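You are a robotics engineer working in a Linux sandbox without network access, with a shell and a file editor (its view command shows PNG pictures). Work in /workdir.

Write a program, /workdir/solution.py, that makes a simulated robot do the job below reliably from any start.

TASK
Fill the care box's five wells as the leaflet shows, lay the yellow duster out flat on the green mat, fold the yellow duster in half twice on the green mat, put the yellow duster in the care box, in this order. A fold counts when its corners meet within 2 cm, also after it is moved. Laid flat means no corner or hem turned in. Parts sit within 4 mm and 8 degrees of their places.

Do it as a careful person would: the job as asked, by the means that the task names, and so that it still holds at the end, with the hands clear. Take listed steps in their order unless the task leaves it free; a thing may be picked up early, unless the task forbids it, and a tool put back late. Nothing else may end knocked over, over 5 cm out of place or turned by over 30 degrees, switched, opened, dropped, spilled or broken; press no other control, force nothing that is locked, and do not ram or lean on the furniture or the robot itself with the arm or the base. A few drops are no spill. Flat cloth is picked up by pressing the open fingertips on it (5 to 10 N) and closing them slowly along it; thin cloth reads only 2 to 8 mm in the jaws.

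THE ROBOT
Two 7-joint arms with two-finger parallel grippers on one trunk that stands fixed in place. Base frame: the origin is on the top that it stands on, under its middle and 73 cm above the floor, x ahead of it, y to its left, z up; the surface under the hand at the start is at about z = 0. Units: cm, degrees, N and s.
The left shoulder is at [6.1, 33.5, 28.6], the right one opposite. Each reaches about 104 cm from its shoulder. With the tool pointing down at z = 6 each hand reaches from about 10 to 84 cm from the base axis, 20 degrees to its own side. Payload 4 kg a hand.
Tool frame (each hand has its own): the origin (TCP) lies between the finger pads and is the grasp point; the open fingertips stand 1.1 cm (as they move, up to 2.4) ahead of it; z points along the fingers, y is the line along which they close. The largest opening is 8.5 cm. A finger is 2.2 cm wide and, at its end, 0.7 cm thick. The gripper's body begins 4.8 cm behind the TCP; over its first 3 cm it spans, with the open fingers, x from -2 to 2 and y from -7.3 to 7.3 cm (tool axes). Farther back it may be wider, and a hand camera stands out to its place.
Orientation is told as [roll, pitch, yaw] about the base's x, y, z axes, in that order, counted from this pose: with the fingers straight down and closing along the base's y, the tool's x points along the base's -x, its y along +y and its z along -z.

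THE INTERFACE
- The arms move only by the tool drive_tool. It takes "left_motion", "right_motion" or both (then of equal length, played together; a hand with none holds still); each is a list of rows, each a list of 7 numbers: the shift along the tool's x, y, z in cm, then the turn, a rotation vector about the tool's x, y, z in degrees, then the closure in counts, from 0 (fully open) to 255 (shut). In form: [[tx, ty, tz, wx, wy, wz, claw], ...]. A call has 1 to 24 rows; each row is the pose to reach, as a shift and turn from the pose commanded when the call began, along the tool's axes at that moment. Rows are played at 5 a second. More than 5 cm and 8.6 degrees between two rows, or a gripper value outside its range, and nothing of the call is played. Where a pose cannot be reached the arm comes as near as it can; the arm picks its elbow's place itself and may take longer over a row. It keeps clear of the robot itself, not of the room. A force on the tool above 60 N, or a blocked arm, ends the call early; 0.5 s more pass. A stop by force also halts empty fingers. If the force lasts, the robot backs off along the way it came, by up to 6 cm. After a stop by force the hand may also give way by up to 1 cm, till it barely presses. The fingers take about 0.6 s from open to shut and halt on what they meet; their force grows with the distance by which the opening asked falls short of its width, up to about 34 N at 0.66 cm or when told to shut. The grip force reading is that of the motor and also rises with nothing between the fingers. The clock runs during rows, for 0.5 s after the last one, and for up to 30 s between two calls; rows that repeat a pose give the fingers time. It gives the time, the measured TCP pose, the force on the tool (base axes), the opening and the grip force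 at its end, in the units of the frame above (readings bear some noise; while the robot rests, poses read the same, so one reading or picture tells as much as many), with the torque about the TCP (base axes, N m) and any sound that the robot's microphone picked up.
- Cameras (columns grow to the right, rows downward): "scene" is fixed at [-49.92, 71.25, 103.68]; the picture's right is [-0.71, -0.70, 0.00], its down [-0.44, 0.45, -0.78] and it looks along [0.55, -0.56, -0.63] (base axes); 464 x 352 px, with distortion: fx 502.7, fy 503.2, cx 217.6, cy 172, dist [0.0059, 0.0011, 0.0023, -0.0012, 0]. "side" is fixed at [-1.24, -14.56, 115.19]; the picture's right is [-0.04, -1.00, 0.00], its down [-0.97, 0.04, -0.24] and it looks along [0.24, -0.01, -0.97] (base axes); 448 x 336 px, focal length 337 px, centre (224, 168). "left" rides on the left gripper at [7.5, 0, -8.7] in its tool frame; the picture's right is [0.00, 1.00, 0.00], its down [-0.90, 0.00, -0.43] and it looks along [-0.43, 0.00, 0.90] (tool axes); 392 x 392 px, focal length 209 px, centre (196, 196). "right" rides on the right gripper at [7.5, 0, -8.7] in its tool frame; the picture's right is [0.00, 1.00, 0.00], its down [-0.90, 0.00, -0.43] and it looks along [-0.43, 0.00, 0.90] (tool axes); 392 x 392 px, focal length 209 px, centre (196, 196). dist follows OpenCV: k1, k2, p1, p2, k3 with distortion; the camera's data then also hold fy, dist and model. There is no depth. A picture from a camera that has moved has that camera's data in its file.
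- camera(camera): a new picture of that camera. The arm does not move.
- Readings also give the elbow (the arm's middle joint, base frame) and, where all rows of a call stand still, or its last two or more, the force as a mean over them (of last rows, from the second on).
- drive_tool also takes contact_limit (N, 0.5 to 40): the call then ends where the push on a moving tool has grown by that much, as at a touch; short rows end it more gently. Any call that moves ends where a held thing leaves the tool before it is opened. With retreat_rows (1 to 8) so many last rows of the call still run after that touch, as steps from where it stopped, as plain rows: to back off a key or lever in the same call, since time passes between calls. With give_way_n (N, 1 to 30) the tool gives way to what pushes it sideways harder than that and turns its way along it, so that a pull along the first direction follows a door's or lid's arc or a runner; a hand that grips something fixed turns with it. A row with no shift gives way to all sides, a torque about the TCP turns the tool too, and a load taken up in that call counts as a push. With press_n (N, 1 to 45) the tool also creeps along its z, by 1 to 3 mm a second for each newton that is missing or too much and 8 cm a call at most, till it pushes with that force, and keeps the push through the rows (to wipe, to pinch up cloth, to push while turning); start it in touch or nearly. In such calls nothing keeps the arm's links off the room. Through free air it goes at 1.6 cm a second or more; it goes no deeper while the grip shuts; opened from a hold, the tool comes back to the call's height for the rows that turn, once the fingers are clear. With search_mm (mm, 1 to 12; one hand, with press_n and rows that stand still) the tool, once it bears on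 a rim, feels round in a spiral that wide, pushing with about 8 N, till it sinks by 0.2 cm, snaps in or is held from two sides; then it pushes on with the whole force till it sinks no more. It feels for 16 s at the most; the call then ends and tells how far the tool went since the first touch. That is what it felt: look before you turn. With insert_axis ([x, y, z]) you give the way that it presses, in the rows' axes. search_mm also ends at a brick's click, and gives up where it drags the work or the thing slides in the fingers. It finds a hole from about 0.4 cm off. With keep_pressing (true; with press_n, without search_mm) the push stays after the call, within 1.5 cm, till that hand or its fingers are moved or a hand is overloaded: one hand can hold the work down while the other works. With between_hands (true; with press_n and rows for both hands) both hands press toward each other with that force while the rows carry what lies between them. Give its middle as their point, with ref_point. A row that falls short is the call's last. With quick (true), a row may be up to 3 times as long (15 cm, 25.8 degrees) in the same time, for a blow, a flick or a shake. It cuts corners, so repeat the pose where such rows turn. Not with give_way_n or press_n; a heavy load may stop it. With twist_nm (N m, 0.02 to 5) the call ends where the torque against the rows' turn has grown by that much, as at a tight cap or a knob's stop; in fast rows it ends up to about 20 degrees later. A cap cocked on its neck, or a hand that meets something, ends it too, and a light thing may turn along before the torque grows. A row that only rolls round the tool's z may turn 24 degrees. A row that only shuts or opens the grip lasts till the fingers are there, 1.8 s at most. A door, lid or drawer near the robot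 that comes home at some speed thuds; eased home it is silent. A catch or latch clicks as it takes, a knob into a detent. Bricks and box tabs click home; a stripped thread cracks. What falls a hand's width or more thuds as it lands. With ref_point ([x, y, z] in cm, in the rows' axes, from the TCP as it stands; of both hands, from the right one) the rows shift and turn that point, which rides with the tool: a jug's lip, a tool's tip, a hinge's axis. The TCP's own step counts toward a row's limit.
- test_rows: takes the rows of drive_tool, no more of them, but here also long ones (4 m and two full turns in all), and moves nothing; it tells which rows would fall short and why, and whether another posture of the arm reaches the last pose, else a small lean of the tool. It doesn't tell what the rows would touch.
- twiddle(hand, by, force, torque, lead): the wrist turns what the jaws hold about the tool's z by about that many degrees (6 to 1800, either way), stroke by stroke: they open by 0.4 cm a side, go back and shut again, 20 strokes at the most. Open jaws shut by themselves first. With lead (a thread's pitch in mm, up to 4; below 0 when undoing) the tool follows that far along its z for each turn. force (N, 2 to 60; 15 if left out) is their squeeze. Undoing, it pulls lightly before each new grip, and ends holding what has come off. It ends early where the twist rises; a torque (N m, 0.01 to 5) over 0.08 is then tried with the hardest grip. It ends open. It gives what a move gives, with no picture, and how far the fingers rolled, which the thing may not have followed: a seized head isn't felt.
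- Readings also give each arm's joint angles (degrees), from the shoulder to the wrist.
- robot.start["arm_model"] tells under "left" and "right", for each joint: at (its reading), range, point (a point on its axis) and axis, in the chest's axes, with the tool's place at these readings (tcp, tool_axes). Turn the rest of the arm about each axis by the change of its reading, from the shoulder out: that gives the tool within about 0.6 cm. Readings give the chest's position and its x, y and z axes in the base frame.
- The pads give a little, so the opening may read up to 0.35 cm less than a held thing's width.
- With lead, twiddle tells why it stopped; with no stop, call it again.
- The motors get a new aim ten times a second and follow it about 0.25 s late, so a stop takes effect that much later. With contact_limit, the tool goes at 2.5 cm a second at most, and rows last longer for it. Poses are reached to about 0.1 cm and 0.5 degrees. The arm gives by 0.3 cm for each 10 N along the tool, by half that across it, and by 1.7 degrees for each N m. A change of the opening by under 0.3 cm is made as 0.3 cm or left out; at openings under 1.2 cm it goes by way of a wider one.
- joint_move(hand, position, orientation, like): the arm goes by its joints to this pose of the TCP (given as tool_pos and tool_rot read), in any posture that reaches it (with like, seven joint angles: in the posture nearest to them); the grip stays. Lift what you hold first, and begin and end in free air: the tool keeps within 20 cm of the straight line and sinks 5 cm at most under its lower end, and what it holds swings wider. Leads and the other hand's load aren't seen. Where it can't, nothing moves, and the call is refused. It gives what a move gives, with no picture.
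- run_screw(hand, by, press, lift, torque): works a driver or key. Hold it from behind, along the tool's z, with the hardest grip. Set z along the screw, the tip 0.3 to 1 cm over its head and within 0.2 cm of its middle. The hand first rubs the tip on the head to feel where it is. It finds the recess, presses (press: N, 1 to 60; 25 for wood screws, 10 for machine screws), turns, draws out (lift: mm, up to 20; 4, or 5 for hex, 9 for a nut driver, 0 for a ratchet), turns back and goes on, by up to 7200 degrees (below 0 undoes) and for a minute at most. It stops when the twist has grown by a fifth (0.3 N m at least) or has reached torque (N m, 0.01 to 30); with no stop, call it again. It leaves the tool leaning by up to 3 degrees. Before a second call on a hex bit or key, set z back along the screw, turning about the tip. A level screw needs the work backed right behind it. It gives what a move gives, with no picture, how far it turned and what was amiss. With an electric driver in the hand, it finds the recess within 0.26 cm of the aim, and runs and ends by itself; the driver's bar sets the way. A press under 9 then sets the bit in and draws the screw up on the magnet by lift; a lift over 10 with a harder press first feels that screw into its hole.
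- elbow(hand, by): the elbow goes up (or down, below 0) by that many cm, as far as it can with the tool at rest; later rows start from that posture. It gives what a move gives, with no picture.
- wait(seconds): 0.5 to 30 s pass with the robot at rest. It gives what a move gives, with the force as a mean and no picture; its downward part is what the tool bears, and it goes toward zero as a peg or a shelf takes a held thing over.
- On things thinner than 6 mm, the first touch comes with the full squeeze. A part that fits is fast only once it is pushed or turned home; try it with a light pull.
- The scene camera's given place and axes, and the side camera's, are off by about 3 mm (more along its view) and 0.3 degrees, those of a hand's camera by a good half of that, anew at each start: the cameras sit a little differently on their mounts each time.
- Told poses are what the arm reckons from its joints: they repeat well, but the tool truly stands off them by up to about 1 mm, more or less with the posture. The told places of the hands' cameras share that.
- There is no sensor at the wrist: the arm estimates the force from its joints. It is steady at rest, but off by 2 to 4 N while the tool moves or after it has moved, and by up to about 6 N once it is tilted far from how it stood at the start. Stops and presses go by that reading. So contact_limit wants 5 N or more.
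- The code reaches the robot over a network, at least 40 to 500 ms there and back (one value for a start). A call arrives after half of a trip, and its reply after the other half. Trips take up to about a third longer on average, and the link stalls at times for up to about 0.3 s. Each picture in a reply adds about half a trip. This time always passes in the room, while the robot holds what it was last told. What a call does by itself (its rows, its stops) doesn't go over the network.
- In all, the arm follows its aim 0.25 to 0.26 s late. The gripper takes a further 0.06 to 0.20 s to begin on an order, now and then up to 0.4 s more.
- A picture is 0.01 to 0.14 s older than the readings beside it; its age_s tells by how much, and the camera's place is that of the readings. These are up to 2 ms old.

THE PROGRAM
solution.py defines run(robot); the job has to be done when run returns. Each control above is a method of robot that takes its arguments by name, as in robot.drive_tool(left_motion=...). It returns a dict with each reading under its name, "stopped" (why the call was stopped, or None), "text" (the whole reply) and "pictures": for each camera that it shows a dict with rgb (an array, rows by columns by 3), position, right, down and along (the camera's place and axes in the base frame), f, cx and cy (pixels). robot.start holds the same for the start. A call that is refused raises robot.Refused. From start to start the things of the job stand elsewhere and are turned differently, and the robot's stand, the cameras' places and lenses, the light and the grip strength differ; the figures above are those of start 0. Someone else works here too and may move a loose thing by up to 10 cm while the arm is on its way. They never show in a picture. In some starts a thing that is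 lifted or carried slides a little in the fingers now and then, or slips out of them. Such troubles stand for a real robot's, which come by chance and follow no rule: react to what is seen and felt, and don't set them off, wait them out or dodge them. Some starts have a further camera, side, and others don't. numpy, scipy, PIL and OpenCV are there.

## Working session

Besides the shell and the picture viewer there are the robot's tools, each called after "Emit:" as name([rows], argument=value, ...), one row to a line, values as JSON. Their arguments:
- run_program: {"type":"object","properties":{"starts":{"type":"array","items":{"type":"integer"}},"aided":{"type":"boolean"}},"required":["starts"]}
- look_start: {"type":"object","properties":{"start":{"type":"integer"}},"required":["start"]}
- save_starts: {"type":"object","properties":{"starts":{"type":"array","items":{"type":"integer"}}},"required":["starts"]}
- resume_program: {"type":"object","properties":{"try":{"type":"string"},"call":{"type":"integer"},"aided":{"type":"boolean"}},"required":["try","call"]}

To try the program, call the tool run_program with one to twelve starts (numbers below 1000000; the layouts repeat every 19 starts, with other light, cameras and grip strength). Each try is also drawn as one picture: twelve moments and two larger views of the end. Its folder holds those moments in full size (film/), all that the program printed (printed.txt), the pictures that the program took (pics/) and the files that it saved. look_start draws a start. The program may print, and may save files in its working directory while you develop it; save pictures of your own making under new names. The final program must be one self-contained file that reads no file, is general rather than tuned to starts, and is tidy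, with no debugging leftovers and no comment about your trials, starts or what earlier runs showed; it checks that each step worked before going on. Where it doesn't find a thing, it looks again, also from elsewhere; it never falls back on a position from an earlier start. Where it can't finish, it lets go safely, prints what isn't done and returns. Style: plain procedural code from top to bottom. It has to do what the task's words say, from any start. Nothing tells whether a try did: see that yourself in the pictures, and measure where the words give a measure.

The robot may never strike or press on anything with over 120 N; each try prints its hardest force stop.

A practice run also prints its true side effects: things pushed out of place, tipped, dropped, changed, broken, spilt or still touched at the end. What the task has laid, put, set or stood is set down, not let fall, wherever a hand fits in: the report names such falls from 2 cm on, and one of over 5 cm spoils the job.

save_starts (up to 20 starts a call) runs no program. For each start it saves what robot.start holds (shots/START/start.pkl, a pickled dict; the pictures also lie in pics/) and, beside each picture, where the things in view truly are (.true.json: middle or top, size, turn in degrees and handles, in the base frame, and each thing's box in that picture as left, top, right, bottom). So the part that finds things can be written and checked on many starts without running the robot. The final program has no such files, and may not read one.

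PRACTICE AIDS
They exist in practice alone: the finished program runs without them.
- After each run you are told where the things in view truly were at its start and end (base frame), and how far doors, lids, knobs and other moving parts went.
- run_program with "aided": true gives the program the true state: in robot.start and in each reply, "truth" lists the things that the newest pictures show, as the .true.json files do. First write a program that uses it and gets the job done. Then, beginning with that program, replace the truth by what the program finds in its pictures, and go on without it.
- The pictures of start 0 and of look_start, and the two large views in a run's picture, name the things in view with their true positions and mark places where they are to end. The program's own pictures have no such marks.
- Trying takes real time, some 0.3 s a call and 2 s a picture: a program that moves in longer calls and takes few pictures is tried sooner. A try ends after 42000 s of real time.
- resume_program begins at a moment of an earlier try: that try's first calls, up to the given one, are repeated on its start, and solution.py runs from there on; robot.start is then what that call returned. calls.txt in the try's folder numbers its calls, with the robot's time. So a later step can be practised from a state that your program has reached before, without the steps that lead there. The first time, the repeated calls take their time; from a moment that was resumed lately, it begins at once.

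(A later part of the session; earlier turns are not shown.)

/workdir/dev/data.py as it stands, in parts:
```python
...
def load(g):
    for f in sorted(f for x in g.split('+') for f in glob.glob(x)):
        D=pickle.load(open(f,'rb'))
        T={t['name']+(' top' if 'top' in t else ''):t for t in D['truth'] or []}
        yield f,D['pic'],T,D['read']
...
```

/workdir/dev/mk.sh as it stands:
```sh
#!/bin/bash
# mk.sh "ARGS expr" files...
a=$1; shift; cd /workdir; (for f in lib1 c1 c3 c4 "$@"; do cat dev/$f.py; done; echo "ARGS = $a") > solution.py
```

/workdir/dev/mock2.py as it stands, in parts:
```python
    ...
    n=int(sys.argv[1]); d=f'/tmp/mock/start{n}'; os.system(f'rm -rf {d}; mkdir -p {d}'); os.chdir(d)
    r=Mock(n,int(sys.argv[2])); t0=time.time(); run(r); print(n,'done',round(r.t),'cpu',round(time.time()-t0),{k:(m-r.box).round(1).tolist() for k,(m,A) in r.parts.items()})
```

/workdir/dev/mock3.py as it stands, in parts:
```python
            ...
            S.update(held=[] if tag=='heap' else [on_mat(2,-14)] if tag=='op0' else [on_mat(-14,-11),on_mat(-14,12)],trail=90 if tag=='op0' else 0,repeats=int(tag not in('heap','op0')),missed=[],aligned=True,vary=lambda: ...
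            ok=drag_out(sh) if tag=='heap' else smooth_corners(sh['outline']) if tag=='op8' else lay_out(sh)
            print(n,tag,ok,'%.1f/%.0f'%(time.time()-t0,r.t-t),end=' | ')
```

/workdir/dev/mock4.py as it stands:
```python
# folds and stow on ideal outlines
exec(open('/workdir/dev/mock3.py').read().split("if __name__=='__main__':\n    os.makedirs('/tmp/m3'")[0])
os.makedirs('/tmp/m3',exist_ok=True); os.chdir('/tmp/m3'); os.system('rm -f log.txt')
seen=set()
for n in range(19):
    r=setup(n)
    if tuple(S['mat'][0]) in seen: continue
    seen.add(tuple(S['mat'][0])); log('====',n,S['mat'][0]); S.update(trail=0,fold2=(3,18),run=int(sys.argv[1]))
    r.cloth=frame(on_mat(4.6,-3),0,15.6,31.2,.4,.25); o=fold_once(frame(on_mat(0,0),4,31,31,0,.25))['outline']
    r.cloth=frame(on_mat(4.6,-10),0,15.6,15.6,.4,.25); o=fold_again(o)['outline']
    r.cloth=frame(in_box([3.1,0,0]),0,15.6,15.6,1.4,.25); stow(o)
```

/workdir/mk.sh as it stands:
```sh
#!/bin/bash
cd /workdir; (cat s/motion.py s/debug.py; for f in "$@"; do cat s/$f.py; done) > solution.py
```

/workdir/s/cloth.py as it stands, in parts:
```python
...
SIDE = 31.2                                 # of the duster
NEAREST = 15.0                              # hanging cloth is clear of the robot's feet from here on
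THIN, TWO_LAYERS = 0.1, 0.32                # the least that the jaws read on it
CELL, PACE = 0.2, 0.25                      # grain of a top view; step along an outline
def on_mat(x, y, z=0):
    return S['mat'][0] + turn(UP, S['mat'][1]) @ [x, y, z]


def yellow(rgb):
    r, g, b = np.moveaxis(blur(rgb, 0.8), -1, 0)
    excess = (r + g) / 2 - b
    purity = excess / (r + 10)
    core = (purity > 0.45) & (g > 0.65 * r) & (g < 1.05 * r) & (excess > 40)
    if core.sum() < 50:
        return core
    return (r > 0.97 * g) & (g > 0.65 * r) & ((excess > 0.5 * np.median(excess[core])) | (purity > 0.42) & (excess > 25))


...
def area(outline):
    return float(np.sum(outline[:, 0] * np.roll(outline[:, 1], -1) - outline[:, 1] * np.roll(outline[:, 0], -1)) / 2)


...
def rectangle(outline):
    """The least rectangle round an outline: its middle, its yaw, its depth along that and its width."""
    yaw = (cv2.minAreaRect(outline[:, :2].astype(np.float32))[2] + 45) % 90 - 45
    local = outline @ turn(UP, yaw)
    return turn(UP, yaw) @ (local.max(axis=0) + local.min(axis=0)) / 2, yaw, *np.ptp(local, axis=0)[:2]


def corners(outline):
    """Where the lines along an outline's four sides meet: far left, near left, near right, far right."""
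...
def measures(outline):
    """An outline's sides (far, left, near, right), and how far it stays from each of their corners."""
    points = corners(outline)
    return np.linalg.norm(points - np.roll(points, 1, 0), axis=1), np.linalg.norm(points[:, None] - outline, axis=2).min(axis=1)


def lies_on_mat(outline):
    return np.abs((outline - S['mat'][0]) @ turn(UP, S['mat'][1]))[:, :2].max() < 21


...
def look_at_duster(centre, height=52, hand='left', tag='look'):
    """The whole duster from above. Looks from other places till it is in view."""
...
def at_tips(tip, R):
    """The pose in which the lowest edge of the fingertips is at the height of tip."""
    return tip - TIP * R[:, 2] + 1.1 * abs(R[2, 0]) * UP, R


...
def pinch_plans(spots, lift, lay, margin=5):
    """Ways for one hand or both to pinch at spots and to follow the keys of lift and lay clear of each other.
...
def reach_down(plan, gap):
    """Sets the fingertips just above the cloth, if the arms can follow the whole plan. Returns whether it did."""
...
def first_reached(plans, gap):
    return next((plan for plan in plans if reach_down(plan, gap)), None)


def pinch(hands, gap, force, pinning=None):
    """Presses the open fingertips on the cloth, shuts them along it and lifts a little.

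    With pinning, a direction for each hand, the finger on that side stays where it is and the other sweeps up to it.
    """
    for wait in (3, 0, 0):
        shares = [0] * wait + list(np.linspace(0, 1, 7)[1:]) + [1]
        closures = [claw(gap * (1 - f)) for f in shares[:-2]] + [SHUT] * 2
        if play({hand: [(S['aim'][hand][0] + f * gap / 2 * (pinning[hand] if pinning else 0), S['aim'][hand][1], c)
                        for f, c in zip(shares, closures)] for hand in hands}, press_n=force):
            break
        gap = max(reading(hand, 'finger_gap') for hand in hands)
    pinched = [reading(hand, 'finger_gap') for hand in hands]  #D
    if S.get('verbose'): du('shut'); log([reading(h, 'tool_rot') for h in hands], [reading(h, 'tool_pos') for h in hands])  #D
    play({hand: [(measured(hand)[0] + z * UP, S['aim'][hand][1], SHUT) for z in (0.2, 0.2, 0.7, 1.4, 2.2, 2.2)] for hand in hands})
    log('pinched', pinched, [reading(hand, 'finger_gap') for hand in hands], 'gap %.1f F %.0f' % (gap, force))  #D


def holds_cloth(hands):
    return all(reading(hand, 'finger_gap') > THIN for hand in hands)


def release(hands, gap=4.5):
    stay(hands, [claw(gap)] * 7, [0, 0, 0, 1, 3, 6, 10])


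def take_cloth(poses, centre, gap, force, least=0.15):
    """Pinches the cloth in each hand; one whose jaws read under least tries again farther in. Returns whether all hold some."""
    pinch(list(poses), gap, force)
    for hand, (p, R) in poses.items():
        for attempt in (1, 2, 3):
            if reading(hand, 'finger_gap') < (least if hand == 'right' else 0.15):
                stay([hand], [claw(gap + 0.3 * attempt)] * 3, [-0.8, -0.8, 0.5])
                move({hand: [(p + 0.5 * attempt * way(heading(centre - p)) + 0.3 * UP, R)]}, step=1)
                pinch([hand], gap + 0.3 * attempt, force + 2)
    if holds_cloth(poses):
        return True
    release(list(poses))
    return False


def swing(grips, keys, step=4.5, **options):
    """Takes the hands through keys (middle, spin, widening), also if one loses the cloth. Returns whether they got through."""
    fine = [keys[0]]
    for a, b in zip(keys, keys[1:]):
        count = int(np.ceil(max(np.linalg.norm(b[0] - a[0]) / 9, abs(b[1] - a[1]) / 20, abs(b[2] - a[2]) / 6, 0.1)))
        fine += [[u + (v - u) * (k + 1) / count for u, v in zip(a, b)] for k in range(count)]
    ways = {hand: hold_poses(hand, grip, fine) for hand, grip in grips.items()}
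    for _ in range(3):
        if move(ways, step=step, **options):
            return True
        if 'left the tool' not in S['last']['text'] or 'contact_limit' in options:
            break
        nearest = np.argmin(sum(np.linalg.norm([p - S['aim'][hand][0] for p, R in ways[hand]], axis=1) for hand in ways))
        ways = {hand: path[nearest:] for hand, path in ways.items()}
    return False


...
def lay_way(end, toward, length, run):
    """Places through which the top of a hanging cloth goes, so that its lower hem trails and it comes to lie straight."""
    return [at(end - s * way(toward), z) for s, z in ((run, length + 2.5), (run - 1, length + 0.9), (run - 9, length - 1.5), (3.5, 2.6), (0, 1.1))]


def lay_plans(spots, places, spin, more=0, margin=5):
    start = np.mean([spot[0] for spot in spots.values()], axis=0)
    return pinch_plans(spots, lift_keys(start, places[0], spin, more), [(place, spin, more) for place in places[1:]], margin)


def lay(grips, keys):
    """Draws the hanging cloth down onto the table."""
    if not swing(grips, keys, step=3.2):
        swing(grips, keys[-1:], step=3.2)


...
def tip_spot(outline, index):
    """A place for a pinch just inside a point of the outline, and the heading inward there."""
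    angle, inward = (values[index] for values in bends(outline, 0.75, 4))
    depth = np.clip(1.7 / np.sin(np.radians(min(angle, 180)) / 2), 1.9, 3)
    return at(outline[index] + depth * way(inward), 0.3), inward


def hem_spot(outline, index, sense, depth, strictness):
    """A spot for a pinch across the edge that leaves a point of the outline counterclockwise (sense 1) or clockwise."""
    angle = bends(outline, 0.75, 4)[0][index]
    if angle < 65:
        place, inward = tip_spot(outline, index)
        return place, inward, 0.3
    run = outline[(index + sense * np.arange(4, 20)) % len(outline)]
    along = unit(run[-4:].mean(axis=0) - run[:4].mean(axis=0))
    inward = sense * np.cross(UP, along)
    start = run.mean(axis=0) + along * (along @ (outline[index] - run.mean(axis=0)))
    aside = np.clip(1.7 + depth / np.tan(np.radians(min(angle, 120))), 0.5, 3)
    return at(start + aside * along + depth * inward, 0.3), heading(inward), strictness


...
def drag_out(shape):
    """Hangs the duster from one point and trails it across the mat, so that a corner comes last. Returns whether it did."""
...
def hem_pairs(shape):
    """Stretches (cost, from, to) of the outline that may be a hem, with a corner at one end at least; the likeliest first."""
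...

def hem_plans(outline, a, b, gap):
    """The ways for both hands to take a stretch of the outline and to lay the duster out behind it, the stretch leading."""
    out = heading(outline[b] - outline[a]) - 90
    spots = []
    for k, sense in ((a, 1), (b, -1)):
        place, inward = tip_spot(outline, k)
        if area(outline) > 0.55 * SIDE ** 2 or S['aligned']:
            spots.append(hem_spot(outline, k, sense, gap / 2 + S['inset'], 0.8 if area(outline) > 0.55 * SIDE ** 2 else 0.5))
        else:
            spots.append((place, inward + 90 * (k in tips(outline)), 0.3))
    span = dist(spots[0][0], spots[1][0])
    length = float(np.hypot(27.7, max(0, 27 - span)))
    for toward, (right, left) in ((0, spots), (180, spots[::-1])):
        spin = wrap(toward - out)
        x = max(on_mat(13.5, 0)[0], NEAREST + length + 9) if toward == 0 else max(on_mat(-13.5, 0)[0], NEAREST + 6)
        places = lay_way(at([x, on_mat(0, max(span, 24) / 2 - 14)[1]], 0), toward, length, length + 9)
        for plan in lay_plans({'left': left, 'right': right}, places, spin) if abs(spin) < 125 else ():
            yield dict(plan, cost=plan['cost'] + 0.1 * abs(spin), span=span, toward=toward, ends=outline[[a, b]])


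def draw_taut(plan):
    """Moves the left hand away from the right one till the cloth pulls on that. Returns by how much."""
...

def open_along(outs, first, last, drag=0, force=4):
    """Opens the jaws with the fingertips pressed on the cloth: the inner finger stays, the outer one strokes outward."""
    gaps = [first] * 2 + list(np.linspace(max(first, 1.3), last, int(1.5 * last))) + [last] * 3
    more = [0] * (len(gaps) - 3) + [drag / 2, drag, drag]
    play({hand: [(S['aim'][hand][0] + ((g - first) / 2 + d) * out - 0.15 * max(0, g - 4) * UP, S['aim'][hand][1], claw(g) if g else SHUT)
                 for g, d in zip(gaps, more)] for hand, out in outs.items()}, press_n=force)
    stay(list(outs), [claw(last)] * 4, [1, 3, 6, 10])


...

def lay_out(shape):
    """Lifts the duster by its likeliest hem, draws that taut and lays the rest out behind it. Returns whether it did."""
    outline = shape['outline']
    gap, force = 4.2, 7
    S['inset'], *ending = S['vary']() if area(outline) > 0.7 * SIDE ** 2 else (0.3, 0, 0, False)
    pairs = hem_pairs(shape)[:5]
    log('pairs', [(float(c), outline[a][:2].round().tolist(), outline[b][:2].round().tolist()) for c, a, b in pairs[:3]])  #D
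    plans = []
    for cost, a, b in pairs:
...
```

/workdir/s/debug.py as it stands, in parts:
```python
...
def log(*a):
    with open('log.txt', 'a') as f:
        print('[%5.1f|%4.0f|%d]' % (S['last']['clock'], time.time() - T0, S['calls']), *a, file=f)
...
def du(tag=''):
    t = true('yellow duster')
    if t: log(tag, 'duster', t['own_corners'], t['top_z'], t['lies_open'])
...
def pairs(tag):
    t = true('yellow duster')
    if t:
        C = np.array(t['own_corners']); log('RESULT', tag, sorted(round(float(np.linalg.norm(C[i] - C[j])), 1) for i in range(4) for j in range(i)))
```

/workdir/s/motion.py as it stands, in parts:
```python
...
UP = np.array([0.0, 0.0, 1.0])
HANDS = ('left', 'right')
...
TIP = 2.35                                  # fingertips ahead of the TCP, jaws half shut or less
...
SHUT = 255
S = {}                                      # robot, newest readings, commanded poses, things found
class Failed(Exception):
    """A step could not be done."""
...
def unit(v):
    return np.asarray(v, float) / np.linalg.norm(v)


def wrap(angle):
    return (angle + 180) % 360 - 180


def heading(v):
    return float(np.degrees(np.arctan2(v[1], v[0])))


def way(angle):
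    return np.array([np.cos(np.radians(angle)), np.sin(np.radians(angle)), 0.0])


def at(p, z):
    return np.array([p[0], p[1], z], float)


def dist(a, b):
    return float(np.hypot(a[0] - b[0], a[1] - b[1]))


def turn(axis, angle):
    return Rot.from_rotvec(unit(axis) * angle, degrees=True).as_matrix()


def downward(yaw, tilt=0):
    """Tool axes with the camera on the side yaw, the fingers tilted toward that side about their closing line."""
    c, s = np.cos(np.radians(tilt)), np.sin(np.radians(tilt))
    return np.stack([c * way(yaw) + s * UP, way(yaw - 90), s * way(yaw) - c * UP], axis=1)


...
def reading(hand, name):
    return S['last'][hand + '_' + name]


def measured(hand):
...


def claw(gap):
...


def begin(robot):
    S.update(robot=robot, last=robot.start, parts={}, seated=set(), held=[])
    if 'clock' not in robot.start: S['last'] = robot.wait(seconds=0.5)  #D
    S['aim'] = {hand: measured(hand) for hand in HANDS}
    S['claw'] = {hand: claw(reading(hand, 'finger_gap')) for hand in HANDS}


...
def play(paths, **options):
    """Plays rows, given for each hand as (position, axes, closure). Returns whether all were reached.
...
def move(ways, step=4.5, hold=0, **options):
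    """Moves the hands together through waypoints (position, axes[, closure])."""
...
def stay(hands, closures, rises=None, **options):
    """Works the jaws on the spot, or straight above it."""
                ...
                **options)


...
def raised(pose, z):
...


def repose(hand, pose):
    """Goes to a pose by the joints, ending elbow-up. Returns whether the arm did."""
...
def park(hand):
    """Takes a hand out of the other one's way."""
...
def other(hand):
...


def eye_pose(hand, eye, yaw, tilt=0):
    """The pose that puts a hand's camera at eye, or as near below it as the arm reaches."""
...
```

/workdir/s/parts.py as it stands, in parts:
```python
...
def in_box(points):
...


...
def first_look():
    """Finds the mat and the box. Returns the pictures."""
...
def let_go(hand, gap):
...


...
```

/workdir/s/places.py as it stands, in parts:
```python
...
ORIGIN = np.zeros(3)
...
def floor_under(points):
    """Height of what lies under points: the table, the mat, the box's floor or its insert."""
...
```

```bash
cd /workdir; python3 - <<'E'
import glob,pickle,numpy as np,collections
for d in sorted(glob.glob('runs/02[0-6]_start*')):
    P=collections.defaultdict(list)
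    for f in sorted(glob.glob(d+'/p[0-9]*.pkl')):
        for t in pickle.load(open(f,'rb'))['truth'] or []:
            if t['name'] in('green mat','care box','care leaflet'): P[t['name']+str('top' in t)].append(t.get('top') or t['centre'])
    m={k:np.ptp(v,axis=0).max().round(1) for k,v in P.items() if np.ptp(v,axis=0).max()>.3}
    if m: print(d,m)
E
grep -h 'MOVED\|NOT THERE' runs/02[0-2]_start*/log.txt | cut -c1-150 | head -12; grep -c 'left the tool' runs/02[3-6]_start*/log.txt | grep -v ':0'; grep -h -B2 -A2 'left the tool' runs/02[56]_start*/log.txt | cut -c1-230 | head -24
```

```text
runs/020_start1 {'care boxTrue': np.float64(0.9), 'care boxFalse': np.float64(0.8)}
runs/020_start10 {'care boxTrue': np.float64(0.9), 'care boxFalse': np.float64(0.9)}
runs/020_start11 {'care boxTrue': np.float64(1.0), 'care boxFalse': np.float64(0.9)}
runs/020_start13 {'care boxTrue': np.float64(0.5), 'care boxFalse': np.float64(0.5)}
runs/020_start15 {'care boxTrue': np.float64(0.3), 'care boxFalse': np.float64(0.3)}
runs/020_start18 {'care boxTrue': np.float64(0.4), 'care boxFalse': np.float64(0.4)}
runs/020_start3 {'care boxTrue': np.float64(0.6), 'care boxFalse': np.float64(0.5)}
runs/020_start6 {'care boxTrue': np.float64(0.8), 'care boxFalse': np.float64(0.8)}
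runs/020_start7 {'care boxTrue': np.float64(0.5), 'care boxFalse': np.float64(0.5)}
runs/020_start9 {'care boxTrue': np.float64(0.6), 'care boxFalse': np.float64(0.6)}
[111.5| 338|43] MOVED green pot (array([10.1, 10.2,  0. ]), 150.0) (array([9.4, 7.2, 0. ]), 150.0)
[114.8| 347|46] MOVED green pot (array([9.4, 7.2, 0. ]), 150.0) (array([8.1, 2.2, 0. ]), 150.0)
[ 60.6| 152|31] MOVED jar [20.88 -8.06  2.4   0.    0.    0.  ] [17.19 -0.94  2.4   0.    0.    0.  ]
[146.5| 408|89] NOT THERE green pot [ 38.75 -35.06   1.7  325.    90.     0.  ] None
runs/023_start0/log.txt:1
runs/023_start1/log.txt:1
runs/023_start12/log.txt:1
runs/023_start7/log.txt:1
runs/023_start9/log.txt:1
runs/024_start1/log.txt:1
runs/024_start11/log.txt:1
runs/024_start4/log.txt:2
runs/024_start5/log.txt:2
runs/024_start6/log.txt:2
runs/024_start7/log.txt:3
runs/024_start9/log.txt:2
runs/025_start1/log.txt:1
runs/025_start13/log.txt:1
runs/025_start14/log.txt:2
runs/025_start2/log.txt:1
runs/025_start5/log.txt:1
runs/026_start6/log.txt:1
runs/026_start7/log.txt:1
[133.5| 731|54] taut 26.6 -> 29.5
[133.5| 731|54] hang duster [[63.8, 31.5, 3.0], [61.5, 31.0, 29.6], [62.5, -0.9, 28.8], [62.5, 1.3, 0.1]] 30.8 0.1
[137.3| 772|55] SHORT [26.81 27.86  3.46] [26.15 -0.46  3.29] stopped in row 15 (right hand): the held thing left the tool; the commanded pose is now the measured one
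[138.2| 781|56] laid duster [[53.0, 31.5, 0.3], [25.2, 30.6, 0.8], [24.4, -0.6, 0.3], [55.6, 0.6, 1.0]] 2.0 0.95
[147.3| 814|62] op2 duster [[53.0, 31.5, 0.3], [22.9, 30.4, 0.3], [24.4, -0.6, 0.3], [55.6, 0.6, 1.0]] 1.6 0.96
--
[316.5|1756|126] LAY span 24.2 to 0 var 3.2 0.9 8 True
[326.6|1836|128] pinched [0.0, 0.43] [0.0, 0.15] gap 3.2 F 8
[334.7|1888|132] SHORT [45.54  5.39  4.57] stopped in row 5 (left hand): the held thing left the tool; the commanded pose is now the measured one
[334.7|1888|132] pinched [0.0] [0.0] gap 3.5 F 10
[343.0|1942|136] pinched [0.2] [0.2] gap 3.8 F 10
--
[104.8| 574|46] GRIPS [31.64 50.33  0.3 ] [27.36 28.13  0.3 ] cost 6 spin 11 (79, 0) (79, 0)
[116.0| 599|50] LAY span 22.6 to 180 var 3.2 0.9 8 True
[121.7| 647|52] SHORT [31.73 50.45  4.91] [27.42 28.26  4.63] stopped in row 5 (right hand): the held thing left the tool; the commanded pose is now the measured one
[121.7| 647|52] pinched [0.15, 0.0] [0.15, 0.0] gap 3.2 F 8
[134.2| 795|56] pinched [0.57] [0.57] gap 3.5 F 10
[139.2| 844|58] SHORT [63.07 44.53 33.01] stopped in row 5 (left hand): the force on the tool changed by as much as was asked; the commanded pose now lies on the row's line
[139.2| 844|58] pull 1.3 [0.15, 0.48]
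[140.6| 855|59] SHORT [63.06 46.56 33.  ] stopped in row 5 (right hand): the held thing left the tool; the commanded pose is now the measured one
[140.6| 855|59] pull -0.7 [0.15, 0.0]
[140.6| 855|59] taut 22.6 -> 26.0
--
[236.4|1449|98] pinched [0.28, 0.16] [0.28, 0.16] gap 3.2 F 8
```

```bash
cd /workdir; python3 - <<'E'
s=open('s/cloth.py').read()
def sub(a,b,new):
    global s
    i=s.index(a); j=s.index(b,i) if b else len(s)
    s=s[:i]+new+s[j:]
s=s.replace("THIN, TWO_LAYERS = 0.1, 0.32 ","THIN, TWO_LAYERS = 0.1, 0.3  ")
s=s.replace("return at(outline[index] + depth * way(inward), 0.3), inward","return on_cloth(outline[index] + depth * way(inward)), inward")
s=s.replace("return at(start + aside * along + depth * inward, 0.3), heading(inward), strictness","return on_cloth(start + aside * along + depth * inward), heading(inward), strictness")
s=s.replace('''def yellow(rgb):''','''def on_cloth(place, layers=1):
    return at(place, floor_under(place[None])[0] + 0.25 * layers - 0.1)


def yellow(rgb):''')
sub("def take_cloth(","def swing(",'''def take_cloth(poses, centre, gap, force):
    """Pinches the cloth in each hand; one that finds none tries again farther in. Returns whether all hold some."""
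    pinch(list(poses), gap, force)
    for hand, (p, R) in poses.items():
        for attempt in (1, 2, 3):
            if reading(hand, 'finger_gap') < 1.5 * THIN:
                stay([hand], [claw(gap + 0.3 * attempt)] * 3, [-0.8, -0.8, 0.5])
                move({hand: [(p + 0.5 * attempt * way(heading(centre - p)) + 0.3 * UP, R)]}, step=1)
                pinch([hand], gap + 0.3 * attempt, force + 2)
    if holds_cloth(poses):
        return True
    release(list(poses))
    return False


''')
sub("def hem_plans(","    span = dist(spots",'''def hem_plans(outline, a, b, depth):
    """The ways for both hands to take a stretch of the outline and to lay the duster out behind it, the stretch leading."""
    out = heading(outline[b] - outline[a]) - 90
    spots = [hem_spot(outline, k, sense, depth, 0.8 if area(outline) > 0.55 * SIDE ** 2 else 0.5) for k, sense in ((a, 1), (b, -1))]
''')
sub("def open_along(","def lay_out(",'''def leave_hem(toward):
    """Opens the jaws on a hem that they have laid. If they are square to it they first tip it outward."""
    square = holds_cloth(HANDS) and all(abs(S['aim'][hand][1][0, 1]) > 0.9 for hand in HANDS)
    tipping = turn(way(toward - 90), 25 * square)
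    move({hand: [at_tips(at(p + TIP * R[:, 2], 1.05), tipping @ R)] for hand, (p, R) in S['aim'].items()}, step=0.7)
    out = tipping @ way(toward) * square
    play({hand: [(p + gap / 2 * out + z * UP, R, claw(gap)) for gap, z in zip([1.5, 3] + [4.5] * 6, (0, 0, 0, 0, 1, 3, 6, 10))]
          for hand, (p, R) in S['aim'].items()})


def smooth_corners(outline):
    """Strokes the corners flat, two at a time: the inner finger holds the cloth down, the outer one slides out over the corner."""
    points = corners(outline)
    gaps = [1.3] * 2 + list(np.linspace(1.3, 6.8, 10)) + [6.8] * 2
    for pair in ((0, 3), (1, 2)):
        outs = {hand: unit(points[k] - points.mean(axis=0)) for hand, k in zip(HANDS, pair)}
        spots = {hand: (on_cloth(points[k] - 5.5 * outs[hand]), heading(outs[hand]), 2) for hand, k in zip(HANDS, pair)}
        keys = [(at(spots['left'][0] + spots['right'][0], 16) / 2, 0, 0)]
        if first_reached(pinch_plans(spots, keys, keys), gaps[0]):
            play({hand: [(p + (gap - gaps[0]) / 2 * outs[hand] - 0.15 * max(0, gap - 4) * UP, R, claw(gap)) for gap in gaps]
                  for hand, (p, R) in S['aim'].items()}, press_n=4)
            stay(HANDS, [claw(gaps[-1])] * 4, [1, 3, 6, 10])


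''')
sub("def lay_out(",None,'''def lay_out(shape, gap, force, inset):
    """Lifts the duster by its likeliest hem, draws that taut and lays the rest out behind it. Returns whether it did."""
    outline, plans = shape['outline'], []
    for cost, a, b in hem_pairs(shape)[:5]:
        if sum(rank < cost for rank, plan in plans) < 6:
            plans += [(cost + 0.08 * plan['cost'], plan) for plan in hem_plans(outline, a, b, gap / 2 + inset)]
    plan = first_reached((plan for _, plan in sorted(plans, key=lambda p: p[0])[:12]), gap)
    if plan is None:
        return False
    log('LAY span %.1f to %d' % (plan['span'], plan['toward']), 'var', gap, force, inset)  #D
    if not take_cloth(plan['poses'], outline.mean(axis=0), gap, force):
        S['missed'] += list(plan['ends'])
        return False
    swing(plan['grips'], plan['lift'], hold=2)
    more = draw_taut(plan) if plan['span'] < 26.8 and holds_cloth(HANDS) else np.clip(27.9 - plan['span'], 0.2, 0.6)
    du('hang')  #D
    lay(plan['grips'], [(at(place, max(place[2], 2.3)) + more / 2 * way(90), spin, more) for place, spin, _ in plan['lay']])
    du('laid')  #D
    leave_hem(plan['toward'])
    S.update(held=[measured(hand)[0] for hand in HANDS], trail=plan['toward'] + 180, missed=[],
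             repeats=(S['repeats'] if abs(plan['lift'][-1][1]) < 40 else 0) + 1)
    return True


def is_flat(outline, allowance):
    sides, cuts = measures(outline)
    return (sides.min() > 30 - allowance and cuts.max() < 0.9 + allowance and area(outline) > 940 - 25 * allowance
            and lies_on_mat(outline))


def spread(shape):
    """Lays the duster out flat on the mat. Returns its outline.

    Where a lay brings no gain the jaws had several layers, so the next one takes another bite.
    """
    S.update(held=[], missed=[], trail=90, repeats=0)
    bites = ((4.2, 7, 0.3), (2.8, 5, 0), (3, 4, 1.2))
    lays = stalls = smoothings = 0
    for _ in range(30):
        if area(shape['outline']) > 915 and measures(shape['outline'])[0].min() > 29:
            smooth_corners(shape['outline'])
            shape = look_at_duster(on_mat(0, 0), tag='smooth')
            if is_flat(shape['outline'], min(0.1 * smoothings, 0.4)):
                return shape['outline']
            smoothings += 1
        share = area(shape['outline']) / SIDE ** 2
        hang = share < 0.45 and lays % 4 == 0 or len(S['missed']) > 4
        done = drag_out(shape) if hang else lay_out(shape, *(bites[stalls * S['sense'] % 3] if share < 0.7 else (4.2, 7, -0.1)))
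        if not done:
            S['missed'] += [ORIGIN]
        elif hang:
            S['missed'] = []
        lays = lays + done if share < 0.45 else 1
        shape = look_at_duster(on_mat(2, 5 * hang) if done else rectangle(shape['outline'])[0], tag='op')
        stalls = 0 if hang or area(shape['outline']) / SIDE ** 2 > share + 0.15 else stalls + 1
    raise Failed('the duster does not come to lie flat')


# ---------------------------------------------------------------- folding and stowing the duster

def take_ridge(poses, gap, force, least):
    """Pinches a ridge up with both hands. One that has too little strokes it flat again and presses harder."""
    pinch(HANDS, gap, force)
    for hand, (p, R) in poses.items():
        for more in (5, 10):
            if reading(hand, 'finger_gap') < least[hand]:
                move({hand: [(p, R)]}, step=1)
                stay([hand], [S['claw'][hand]] * 3 + [claw(g) for g in np.linspace(1.3, gap, 4)], press_n=force)
                pinch([hand], gap, force + more)
    return holds_cloth(HANDS)


def fold(left, right, places, gap, force, least):
    """Lifts the duster at two spots, so that its halves hang together, and lays it down with that crease leading."""
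    closing = heading(left - right) - 90
    spots = {'left': (left, closing, 5), 'right': (right, closing, 5)}
    spin = wrap(heading(places[-1] - places[0]) - closing)
    plan = first_reached((plan for margin in (6, 9) for plan in lay_plans(spots, places, spin, 0.2, margin)), gap)
    if plan is None:
        return
    if take_ridge(plan['poses'], gap, force, least):
        du('ridge')  #D
        swing(plan['grips'], plan['lift'], step=3.2, hold=1)
        du('hang')  #D
        lay(plan['grips'], plan['lay'])
        du('laid')  #D
    release(HANDS, 5)


def fold_once(outline):
    """Folds the flat duster across. The middle of each side is measured from the hem that was not pinched."""
    far_left, near_left, near_right, far_right = corners(outline)
    sense = -np.sign(way(S['trail'])[0])
    left, right = ((far + near) / 2 + sense * unit(far - near) * max(0, SIDE - dist(far, near)) / 2
                   for far, near in ((far_left, near_left), (far_right, near_right)))
    inward = 2 * unit(right - left)
    fold(on_cloth(left + inward), on_cloth(right - inward), lay_way(on_mat(11, -3), 0, 14.2 + (4.6 - S['gap1']) / 4, 28), S['gap1'], 7,
         {'left': 1.5 * THIN, 'right': 1.5 * THIN})
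    return look_at_duster(on_mat(4.6, -3), 38, tag='fold1')


def fold_again(outline):
    """Folds the strip in half; the right hand, at its open side, must have both layers."""
    far_left, near_left, near_right, far_right = corners(outline)
    far, near = (far_left + far_right) / 2, (near_left + near_right) / 2
    inward = unit(near - far)
    fold(on_cloth(far + 2.3 * inward, 2), on_cloth(near - 2 * inward, 2), lay_way(on_mat(4.6, -16), -90, 14.4, 28), 3, 18,
         {'left': 1.5 * THIN, 'right': TWO_LAYERS})
    return look_at_duster(on_mat(4.6, -10, 0.7), 30, 'right', tag='fold2')


def is_folded(outline, depth, width):
    sides, cuts = measures(outline)
    return np.abs(sides - [width, depth, width, depth]).max() < 2.5 and cuts.max() < 2.5


def stow(outline):
    """Takes the packet by its second crease, one finger holding it down while the other sweeps up, and trails it into the box."""
    far_left, near_left, near_right, far_right = corners(outline)
    yaw = heading(far_right - near_right)
    place = on_cloth((far_right + near_right) / 2 + 1.6 * way(yaw + 90), 3)
    p, R = at_tips(place, turn(way(yaw), 7) @ downward(yaw))
    keys = [(in_box([3.1, y, z]), S['box'][1] - yaw, 0) for y, z in ((10, 8), (0, 7), (-4, 4), (-6, 2.4))]
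    plan = dict(cost=0, poses={'right': (p, R)}, grips={'right': (ORIGIN, yaw)}, lift=[(at(place, 6), 0, 0)], lay=keys)
    if reach_down(plan, 4.6):
        pinch(['right'], 4.6, 14, {'right': way(yaw + 90)})
        if holds_cloth(['right']):
            swing(plan['grips'], plan['lift'] + keys, step=2.5)
        release(['right'], 5)
    return look_at_duster(in_box([3.1, 0, 1.4]), 34, 'right', tag='stow')


def lies_in_box(outline):
    local = (outline - in_box([3.1, 0, 0])) @ turn(UP, S['box'][1])
    return (np.abs(local[:, :2]) < [10.3, 11.9]).all()


def put_duster_away():
    """Spreads, folds and stows the duster. Where a step goes wrong it begins again with the spreading."""
    shape = look_at_duster(on_mat(-8, 33), 46, tag='heap')
    for _ in range(4):
        S['done'] = 1
        outline = spread(shape)
        log('RESULT flat')  #D
        S['done'] = 2
        shape = fold_once(outline)
        pairs('fold1')  #D
        if not is_folded(shape['outline'], SIDE / 2, SIDE):
            continue
        shape = fold_again(shape['outline'])
        pairs('fold2')  #D
        for _ in range(3):
            if is_folded(shape['outline'], SIDE / 2, SIDE / 2) and lies_on_mat(shape['outline']):
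                S['done'] = 3
                shape = stow(shape['outline'])
                pairs('stow')  #D
                if is_folded(shape['outline'], SIDE / 2, SIDE / 2) and lies_in_box(shape['outline']):
                    return
    raise Failed('the duster does not stay folded')
''')
s=s.replace("""    if S.get('verbose'): du('shut'); log([reading(h, 'tool_rot') for h in hands], [reading(h, 'tool_pos') for h in hands])  #D
""","")
open('s/cloth.py','w').write(s)
open('s/main.py','w').write('''

# ---------------------------------------------------------------- the job

STEPS = ('fill the wells', 'lay the duster out flat', 'fold it twice', 'put it in the box')


def let_go_safely():
    """Lowers whatever a hand still holds till it rests, opens the hand and lifts it clear."""
    for hand in HANDS:
        p, R = S['aim'][hand] = measured(hand)
        gap = reading(hand, 'finger_gap')
        if S['claw'][hand] == SHUT and gap > THIN:
            move({hand: [(at(p, TIP + 1), R)]}, step=0.5, contact_limit=6)
            let_go(hand, min(gap + 2, 8.5))
        move({hand: [raised(S['aim'][hand], 20)]})


def run(robot):
    begin(robot)
    key = int(round(robot.start['right_tool_pos'][0] * 100)); S.update(gap1=(3.0, 4.6)[key % 2], sense=(1, -1)[key // 2 % 2]); log('KEY', S['gap1'], S['sense'])  #D
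    try:
        fill_wells()
        put_duster_away()
        log('DONE')  #D
    except (Failed, robot.Refused) as trouble:
        log('FAILED', trouble)  #D
        print(f"Not done: {', '.join(STEPS[S['done']:])} ({trouble}).")
        let_go_safely()
''')
m=open('s/motion.py').read()
m=m.replace("seated=set(), held=[])","seated=set(), done=0)")
open('s/motion.py','w').write(m)
E
cat > s/x3.py <<'E'


def fill_wells():
    first_look()
    for hand, y in (('right', -25), ('left', 15)):
        pose = eye_pose(hand, np.array([31, y, 46]), 0)
        if not repose(hand, pose):
            park(other(hand))
            repose(hand, pose)
E
./mk.sh vision places models parts cloth main
sed -i "s/ok=drag_out(sh) if tag=='heap' else smooth_corners(sh\['outline'\]) if tag=='op8' else lay_out(sh)/ok=drag_out(sh) if tag=='heap' else smooth_corners(sh['outline']) if tag=='op8' else lay_out(sh,4.2,7,.3)/" dev/mock3.py; sed -i "s/fold2=(3,18),run=int(sys.argv\[1\])/gap1=3/" dev/mock4.py
(python3 dev/mock4.py; grep 'GRIPS\|====' /tmp/m3/log.txt | cut -d']' -f2- | cut -c1-110; python3 dev/mock3.py '026_start[0-4]' heap,op0,op1,op3,op8 ) 2>&1 | tail -50
```

```text
 ==== 0 [39.5  8.5  0. ]
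 GRIPS [38.46 21.96  0.35] [40.34 -4.97  0.35] cost 8 spin -4 (94, 0) (94, 0)
 GRIPS [49.6  5.5  0.6] [38.3  5.5  0.9] cost 22 spin 0 (0, 0) (-180, -16)
 GRIPS [44.   -7.54  0.85] cost 0 spin 0 (0, 0)
 ==== 1 [39.5 13.5  0. ]
 GRIPS [38.46 26.96  0.35] [40.34  0.03  0.35] cost 7 spin -4 (94, 0) (94, 0)
 GRIPS [49.6 10.5  0.6] [38.3 10.5  0.9] cost 22 spin 0 (0, 0) (-180, -16)
 GRIPS [43.99 -2.55  0.85] cost 0 spin 0 (0, 0)
 ==== 2 [39.5 23.5  0. ]
 GRIPS [38.46 36.96  0.35] [40.34 10.03  0.35] cost 5 spin -4 (94, 0) (94, 0)
 GRIPS [49.6  20.5   0.75] [38.3  20.5   0.75] cost 22 spin 0 (0, -8) (-180, -8)
 GRIPS [43.99  7.43  0.85] cost 0 spin 0 (0, 0)
 ==== 4 [39.5 33.5  0. ]
 GRIPS [38.46 46.96  0.35] [40.34 20.03  0.35] cost 5 spin -4 (94, 0) (94, 0)
 GRIPS [49.6 30.5  0.6] [38.3  30.5   0.75] cost 31 spin 0 (0, 0) (-180, -8)
 GRIPS [43.99 17.43  0.85] cost 0 spin 0 (0, 0)
 ==== 9 [34.5 28.5  0. ]
 GRIPS [33.46 41.96  0.35] [35.34 15.03  0.35] cost 5 spin -4 (94, 0) (94, 0)
 GRIPS [44.6 25.5  0.9] [33.3 25.5  0.6] cost 27 spin 0 (0, -16) (-180, 0)
 GRIPS [38.99 12.46  0.85] cost 0 spin 0 (0, 0)
 ==== 13 [34.5 18.5  0. ]
 GRIPS [33.46 31.96  0.35] [35.34  5.03  0.35] cost 82 spin -4 (109, 0) (94, 0)
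 GRIPS [44.6 15.5  0.6] [33.3 15.5  0.9] cost 21 spin 0 (0, 0) (-180, -16)
 GRIPS [38.99  2.45  0.85] cost 0 spin 0 (0, 0)
 ==== 17 [39.5 18.5  0. ]
 GRIPS [38.46 31.96  0.35] [40.34  5.03  0.35] cost 6 spin -4 (94, 0) (94, 0)
 GRIPS [49.6  15.5   0.75] [38.3  15.5   0.75] cost 22 spin 0 (0, -8) (-180, -8)
 GRIPS [44.    2.45  0.85] cost 0 spin 0 (0, 0)
0 heap True 0.2/21 | 0 op0 True 2.3/59 | 0 op1 True 1.0/41 | 0 op3 True 1.0/42 | 0 op8 None 0.8/37 | 1 heap True 0.3/21 | 1 op0 True 1.0/47 | 1 op1 True 1.3/42 | 1 op3 True 2.1/38 | 2 heap True 0.3/22 | 2 op0 True 1.8/43 | 2 op1 True 1.3/41 | 2 op3 True 1.0/43 | 3 heap True 0.2/22 | 3 op0 True 1.0/37 | 3 op1 True 1.5/41 | 3 op3 True 1.1/38 | 4 heap True 0.3/22 | 4 op0 True 1.1/46 | 4 op1 True 2.2/43 | 4 op3 True 1.1/38 | 
```

```bash
cd /workdir; sed -i "s/t0=time.time(); run(r);/t0=time.time(); begin(r); fill_wells();/" dev/mock2.py; (timeout 500 python3 dev/mock2.py 17 0 2>&1 | tail -3) & (timeout 500 python3 dev/mock2.py 3 2 2>&1 | tail -5); wait
```

```text
17 done 219 cpu 8 {'jar': [-10.1, 4.0, 3.2], 'bottle': [-10.1, 9.3, 6.1], 'green pot': [-10.2, -1.2, 3.6], 'blue pot': [-10.1, -5.6, 3.6], 'cork': [-10.1, -9.9, 4.3]}
slip jar [ 31.4 -35.9   2.4] [ 0.1  1.  -0. ]
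slip jar [ 40.5 -31.1   2.4] [0.5 0.8 0. ]
3 done 243 cpu 9 {'jar': [-10.1, 4.0, 3.2], 'bottle': [-10.1, 9.2, 6.1], 'green pot': [-10.1, -1.2, 3.6], 'blue pot': [-10.1, -5.6, 3.6], 'cork': [-10.1, -9.8, 4.3]}
```

```bash
cd /workdir; ls; wc -l s/*.py solution.py; cat mk.sh
```

```text
__pycache__
dev
mk.sh
mk4.sh
pics
runs
s
s_old
shots
solution.py
start0
v
   602 s/cloth.py
    33 s/debug.py
    29 s/main.py
   176 s/models.py
   307 s/motion.py
   494 s/parts.py
   109 s/places.py
    83 s/vision.py
    88 s/x1.py
     7 s/x2.py
     9 s/x3.py
    71 s/x4.py
  1833 solution.py
  3841 total
#!/bin/bash
cd /workdir; (cat s/motion.py s/debug.py; for f in "$@"; do cat s/$f.py; done) > solution.py
```

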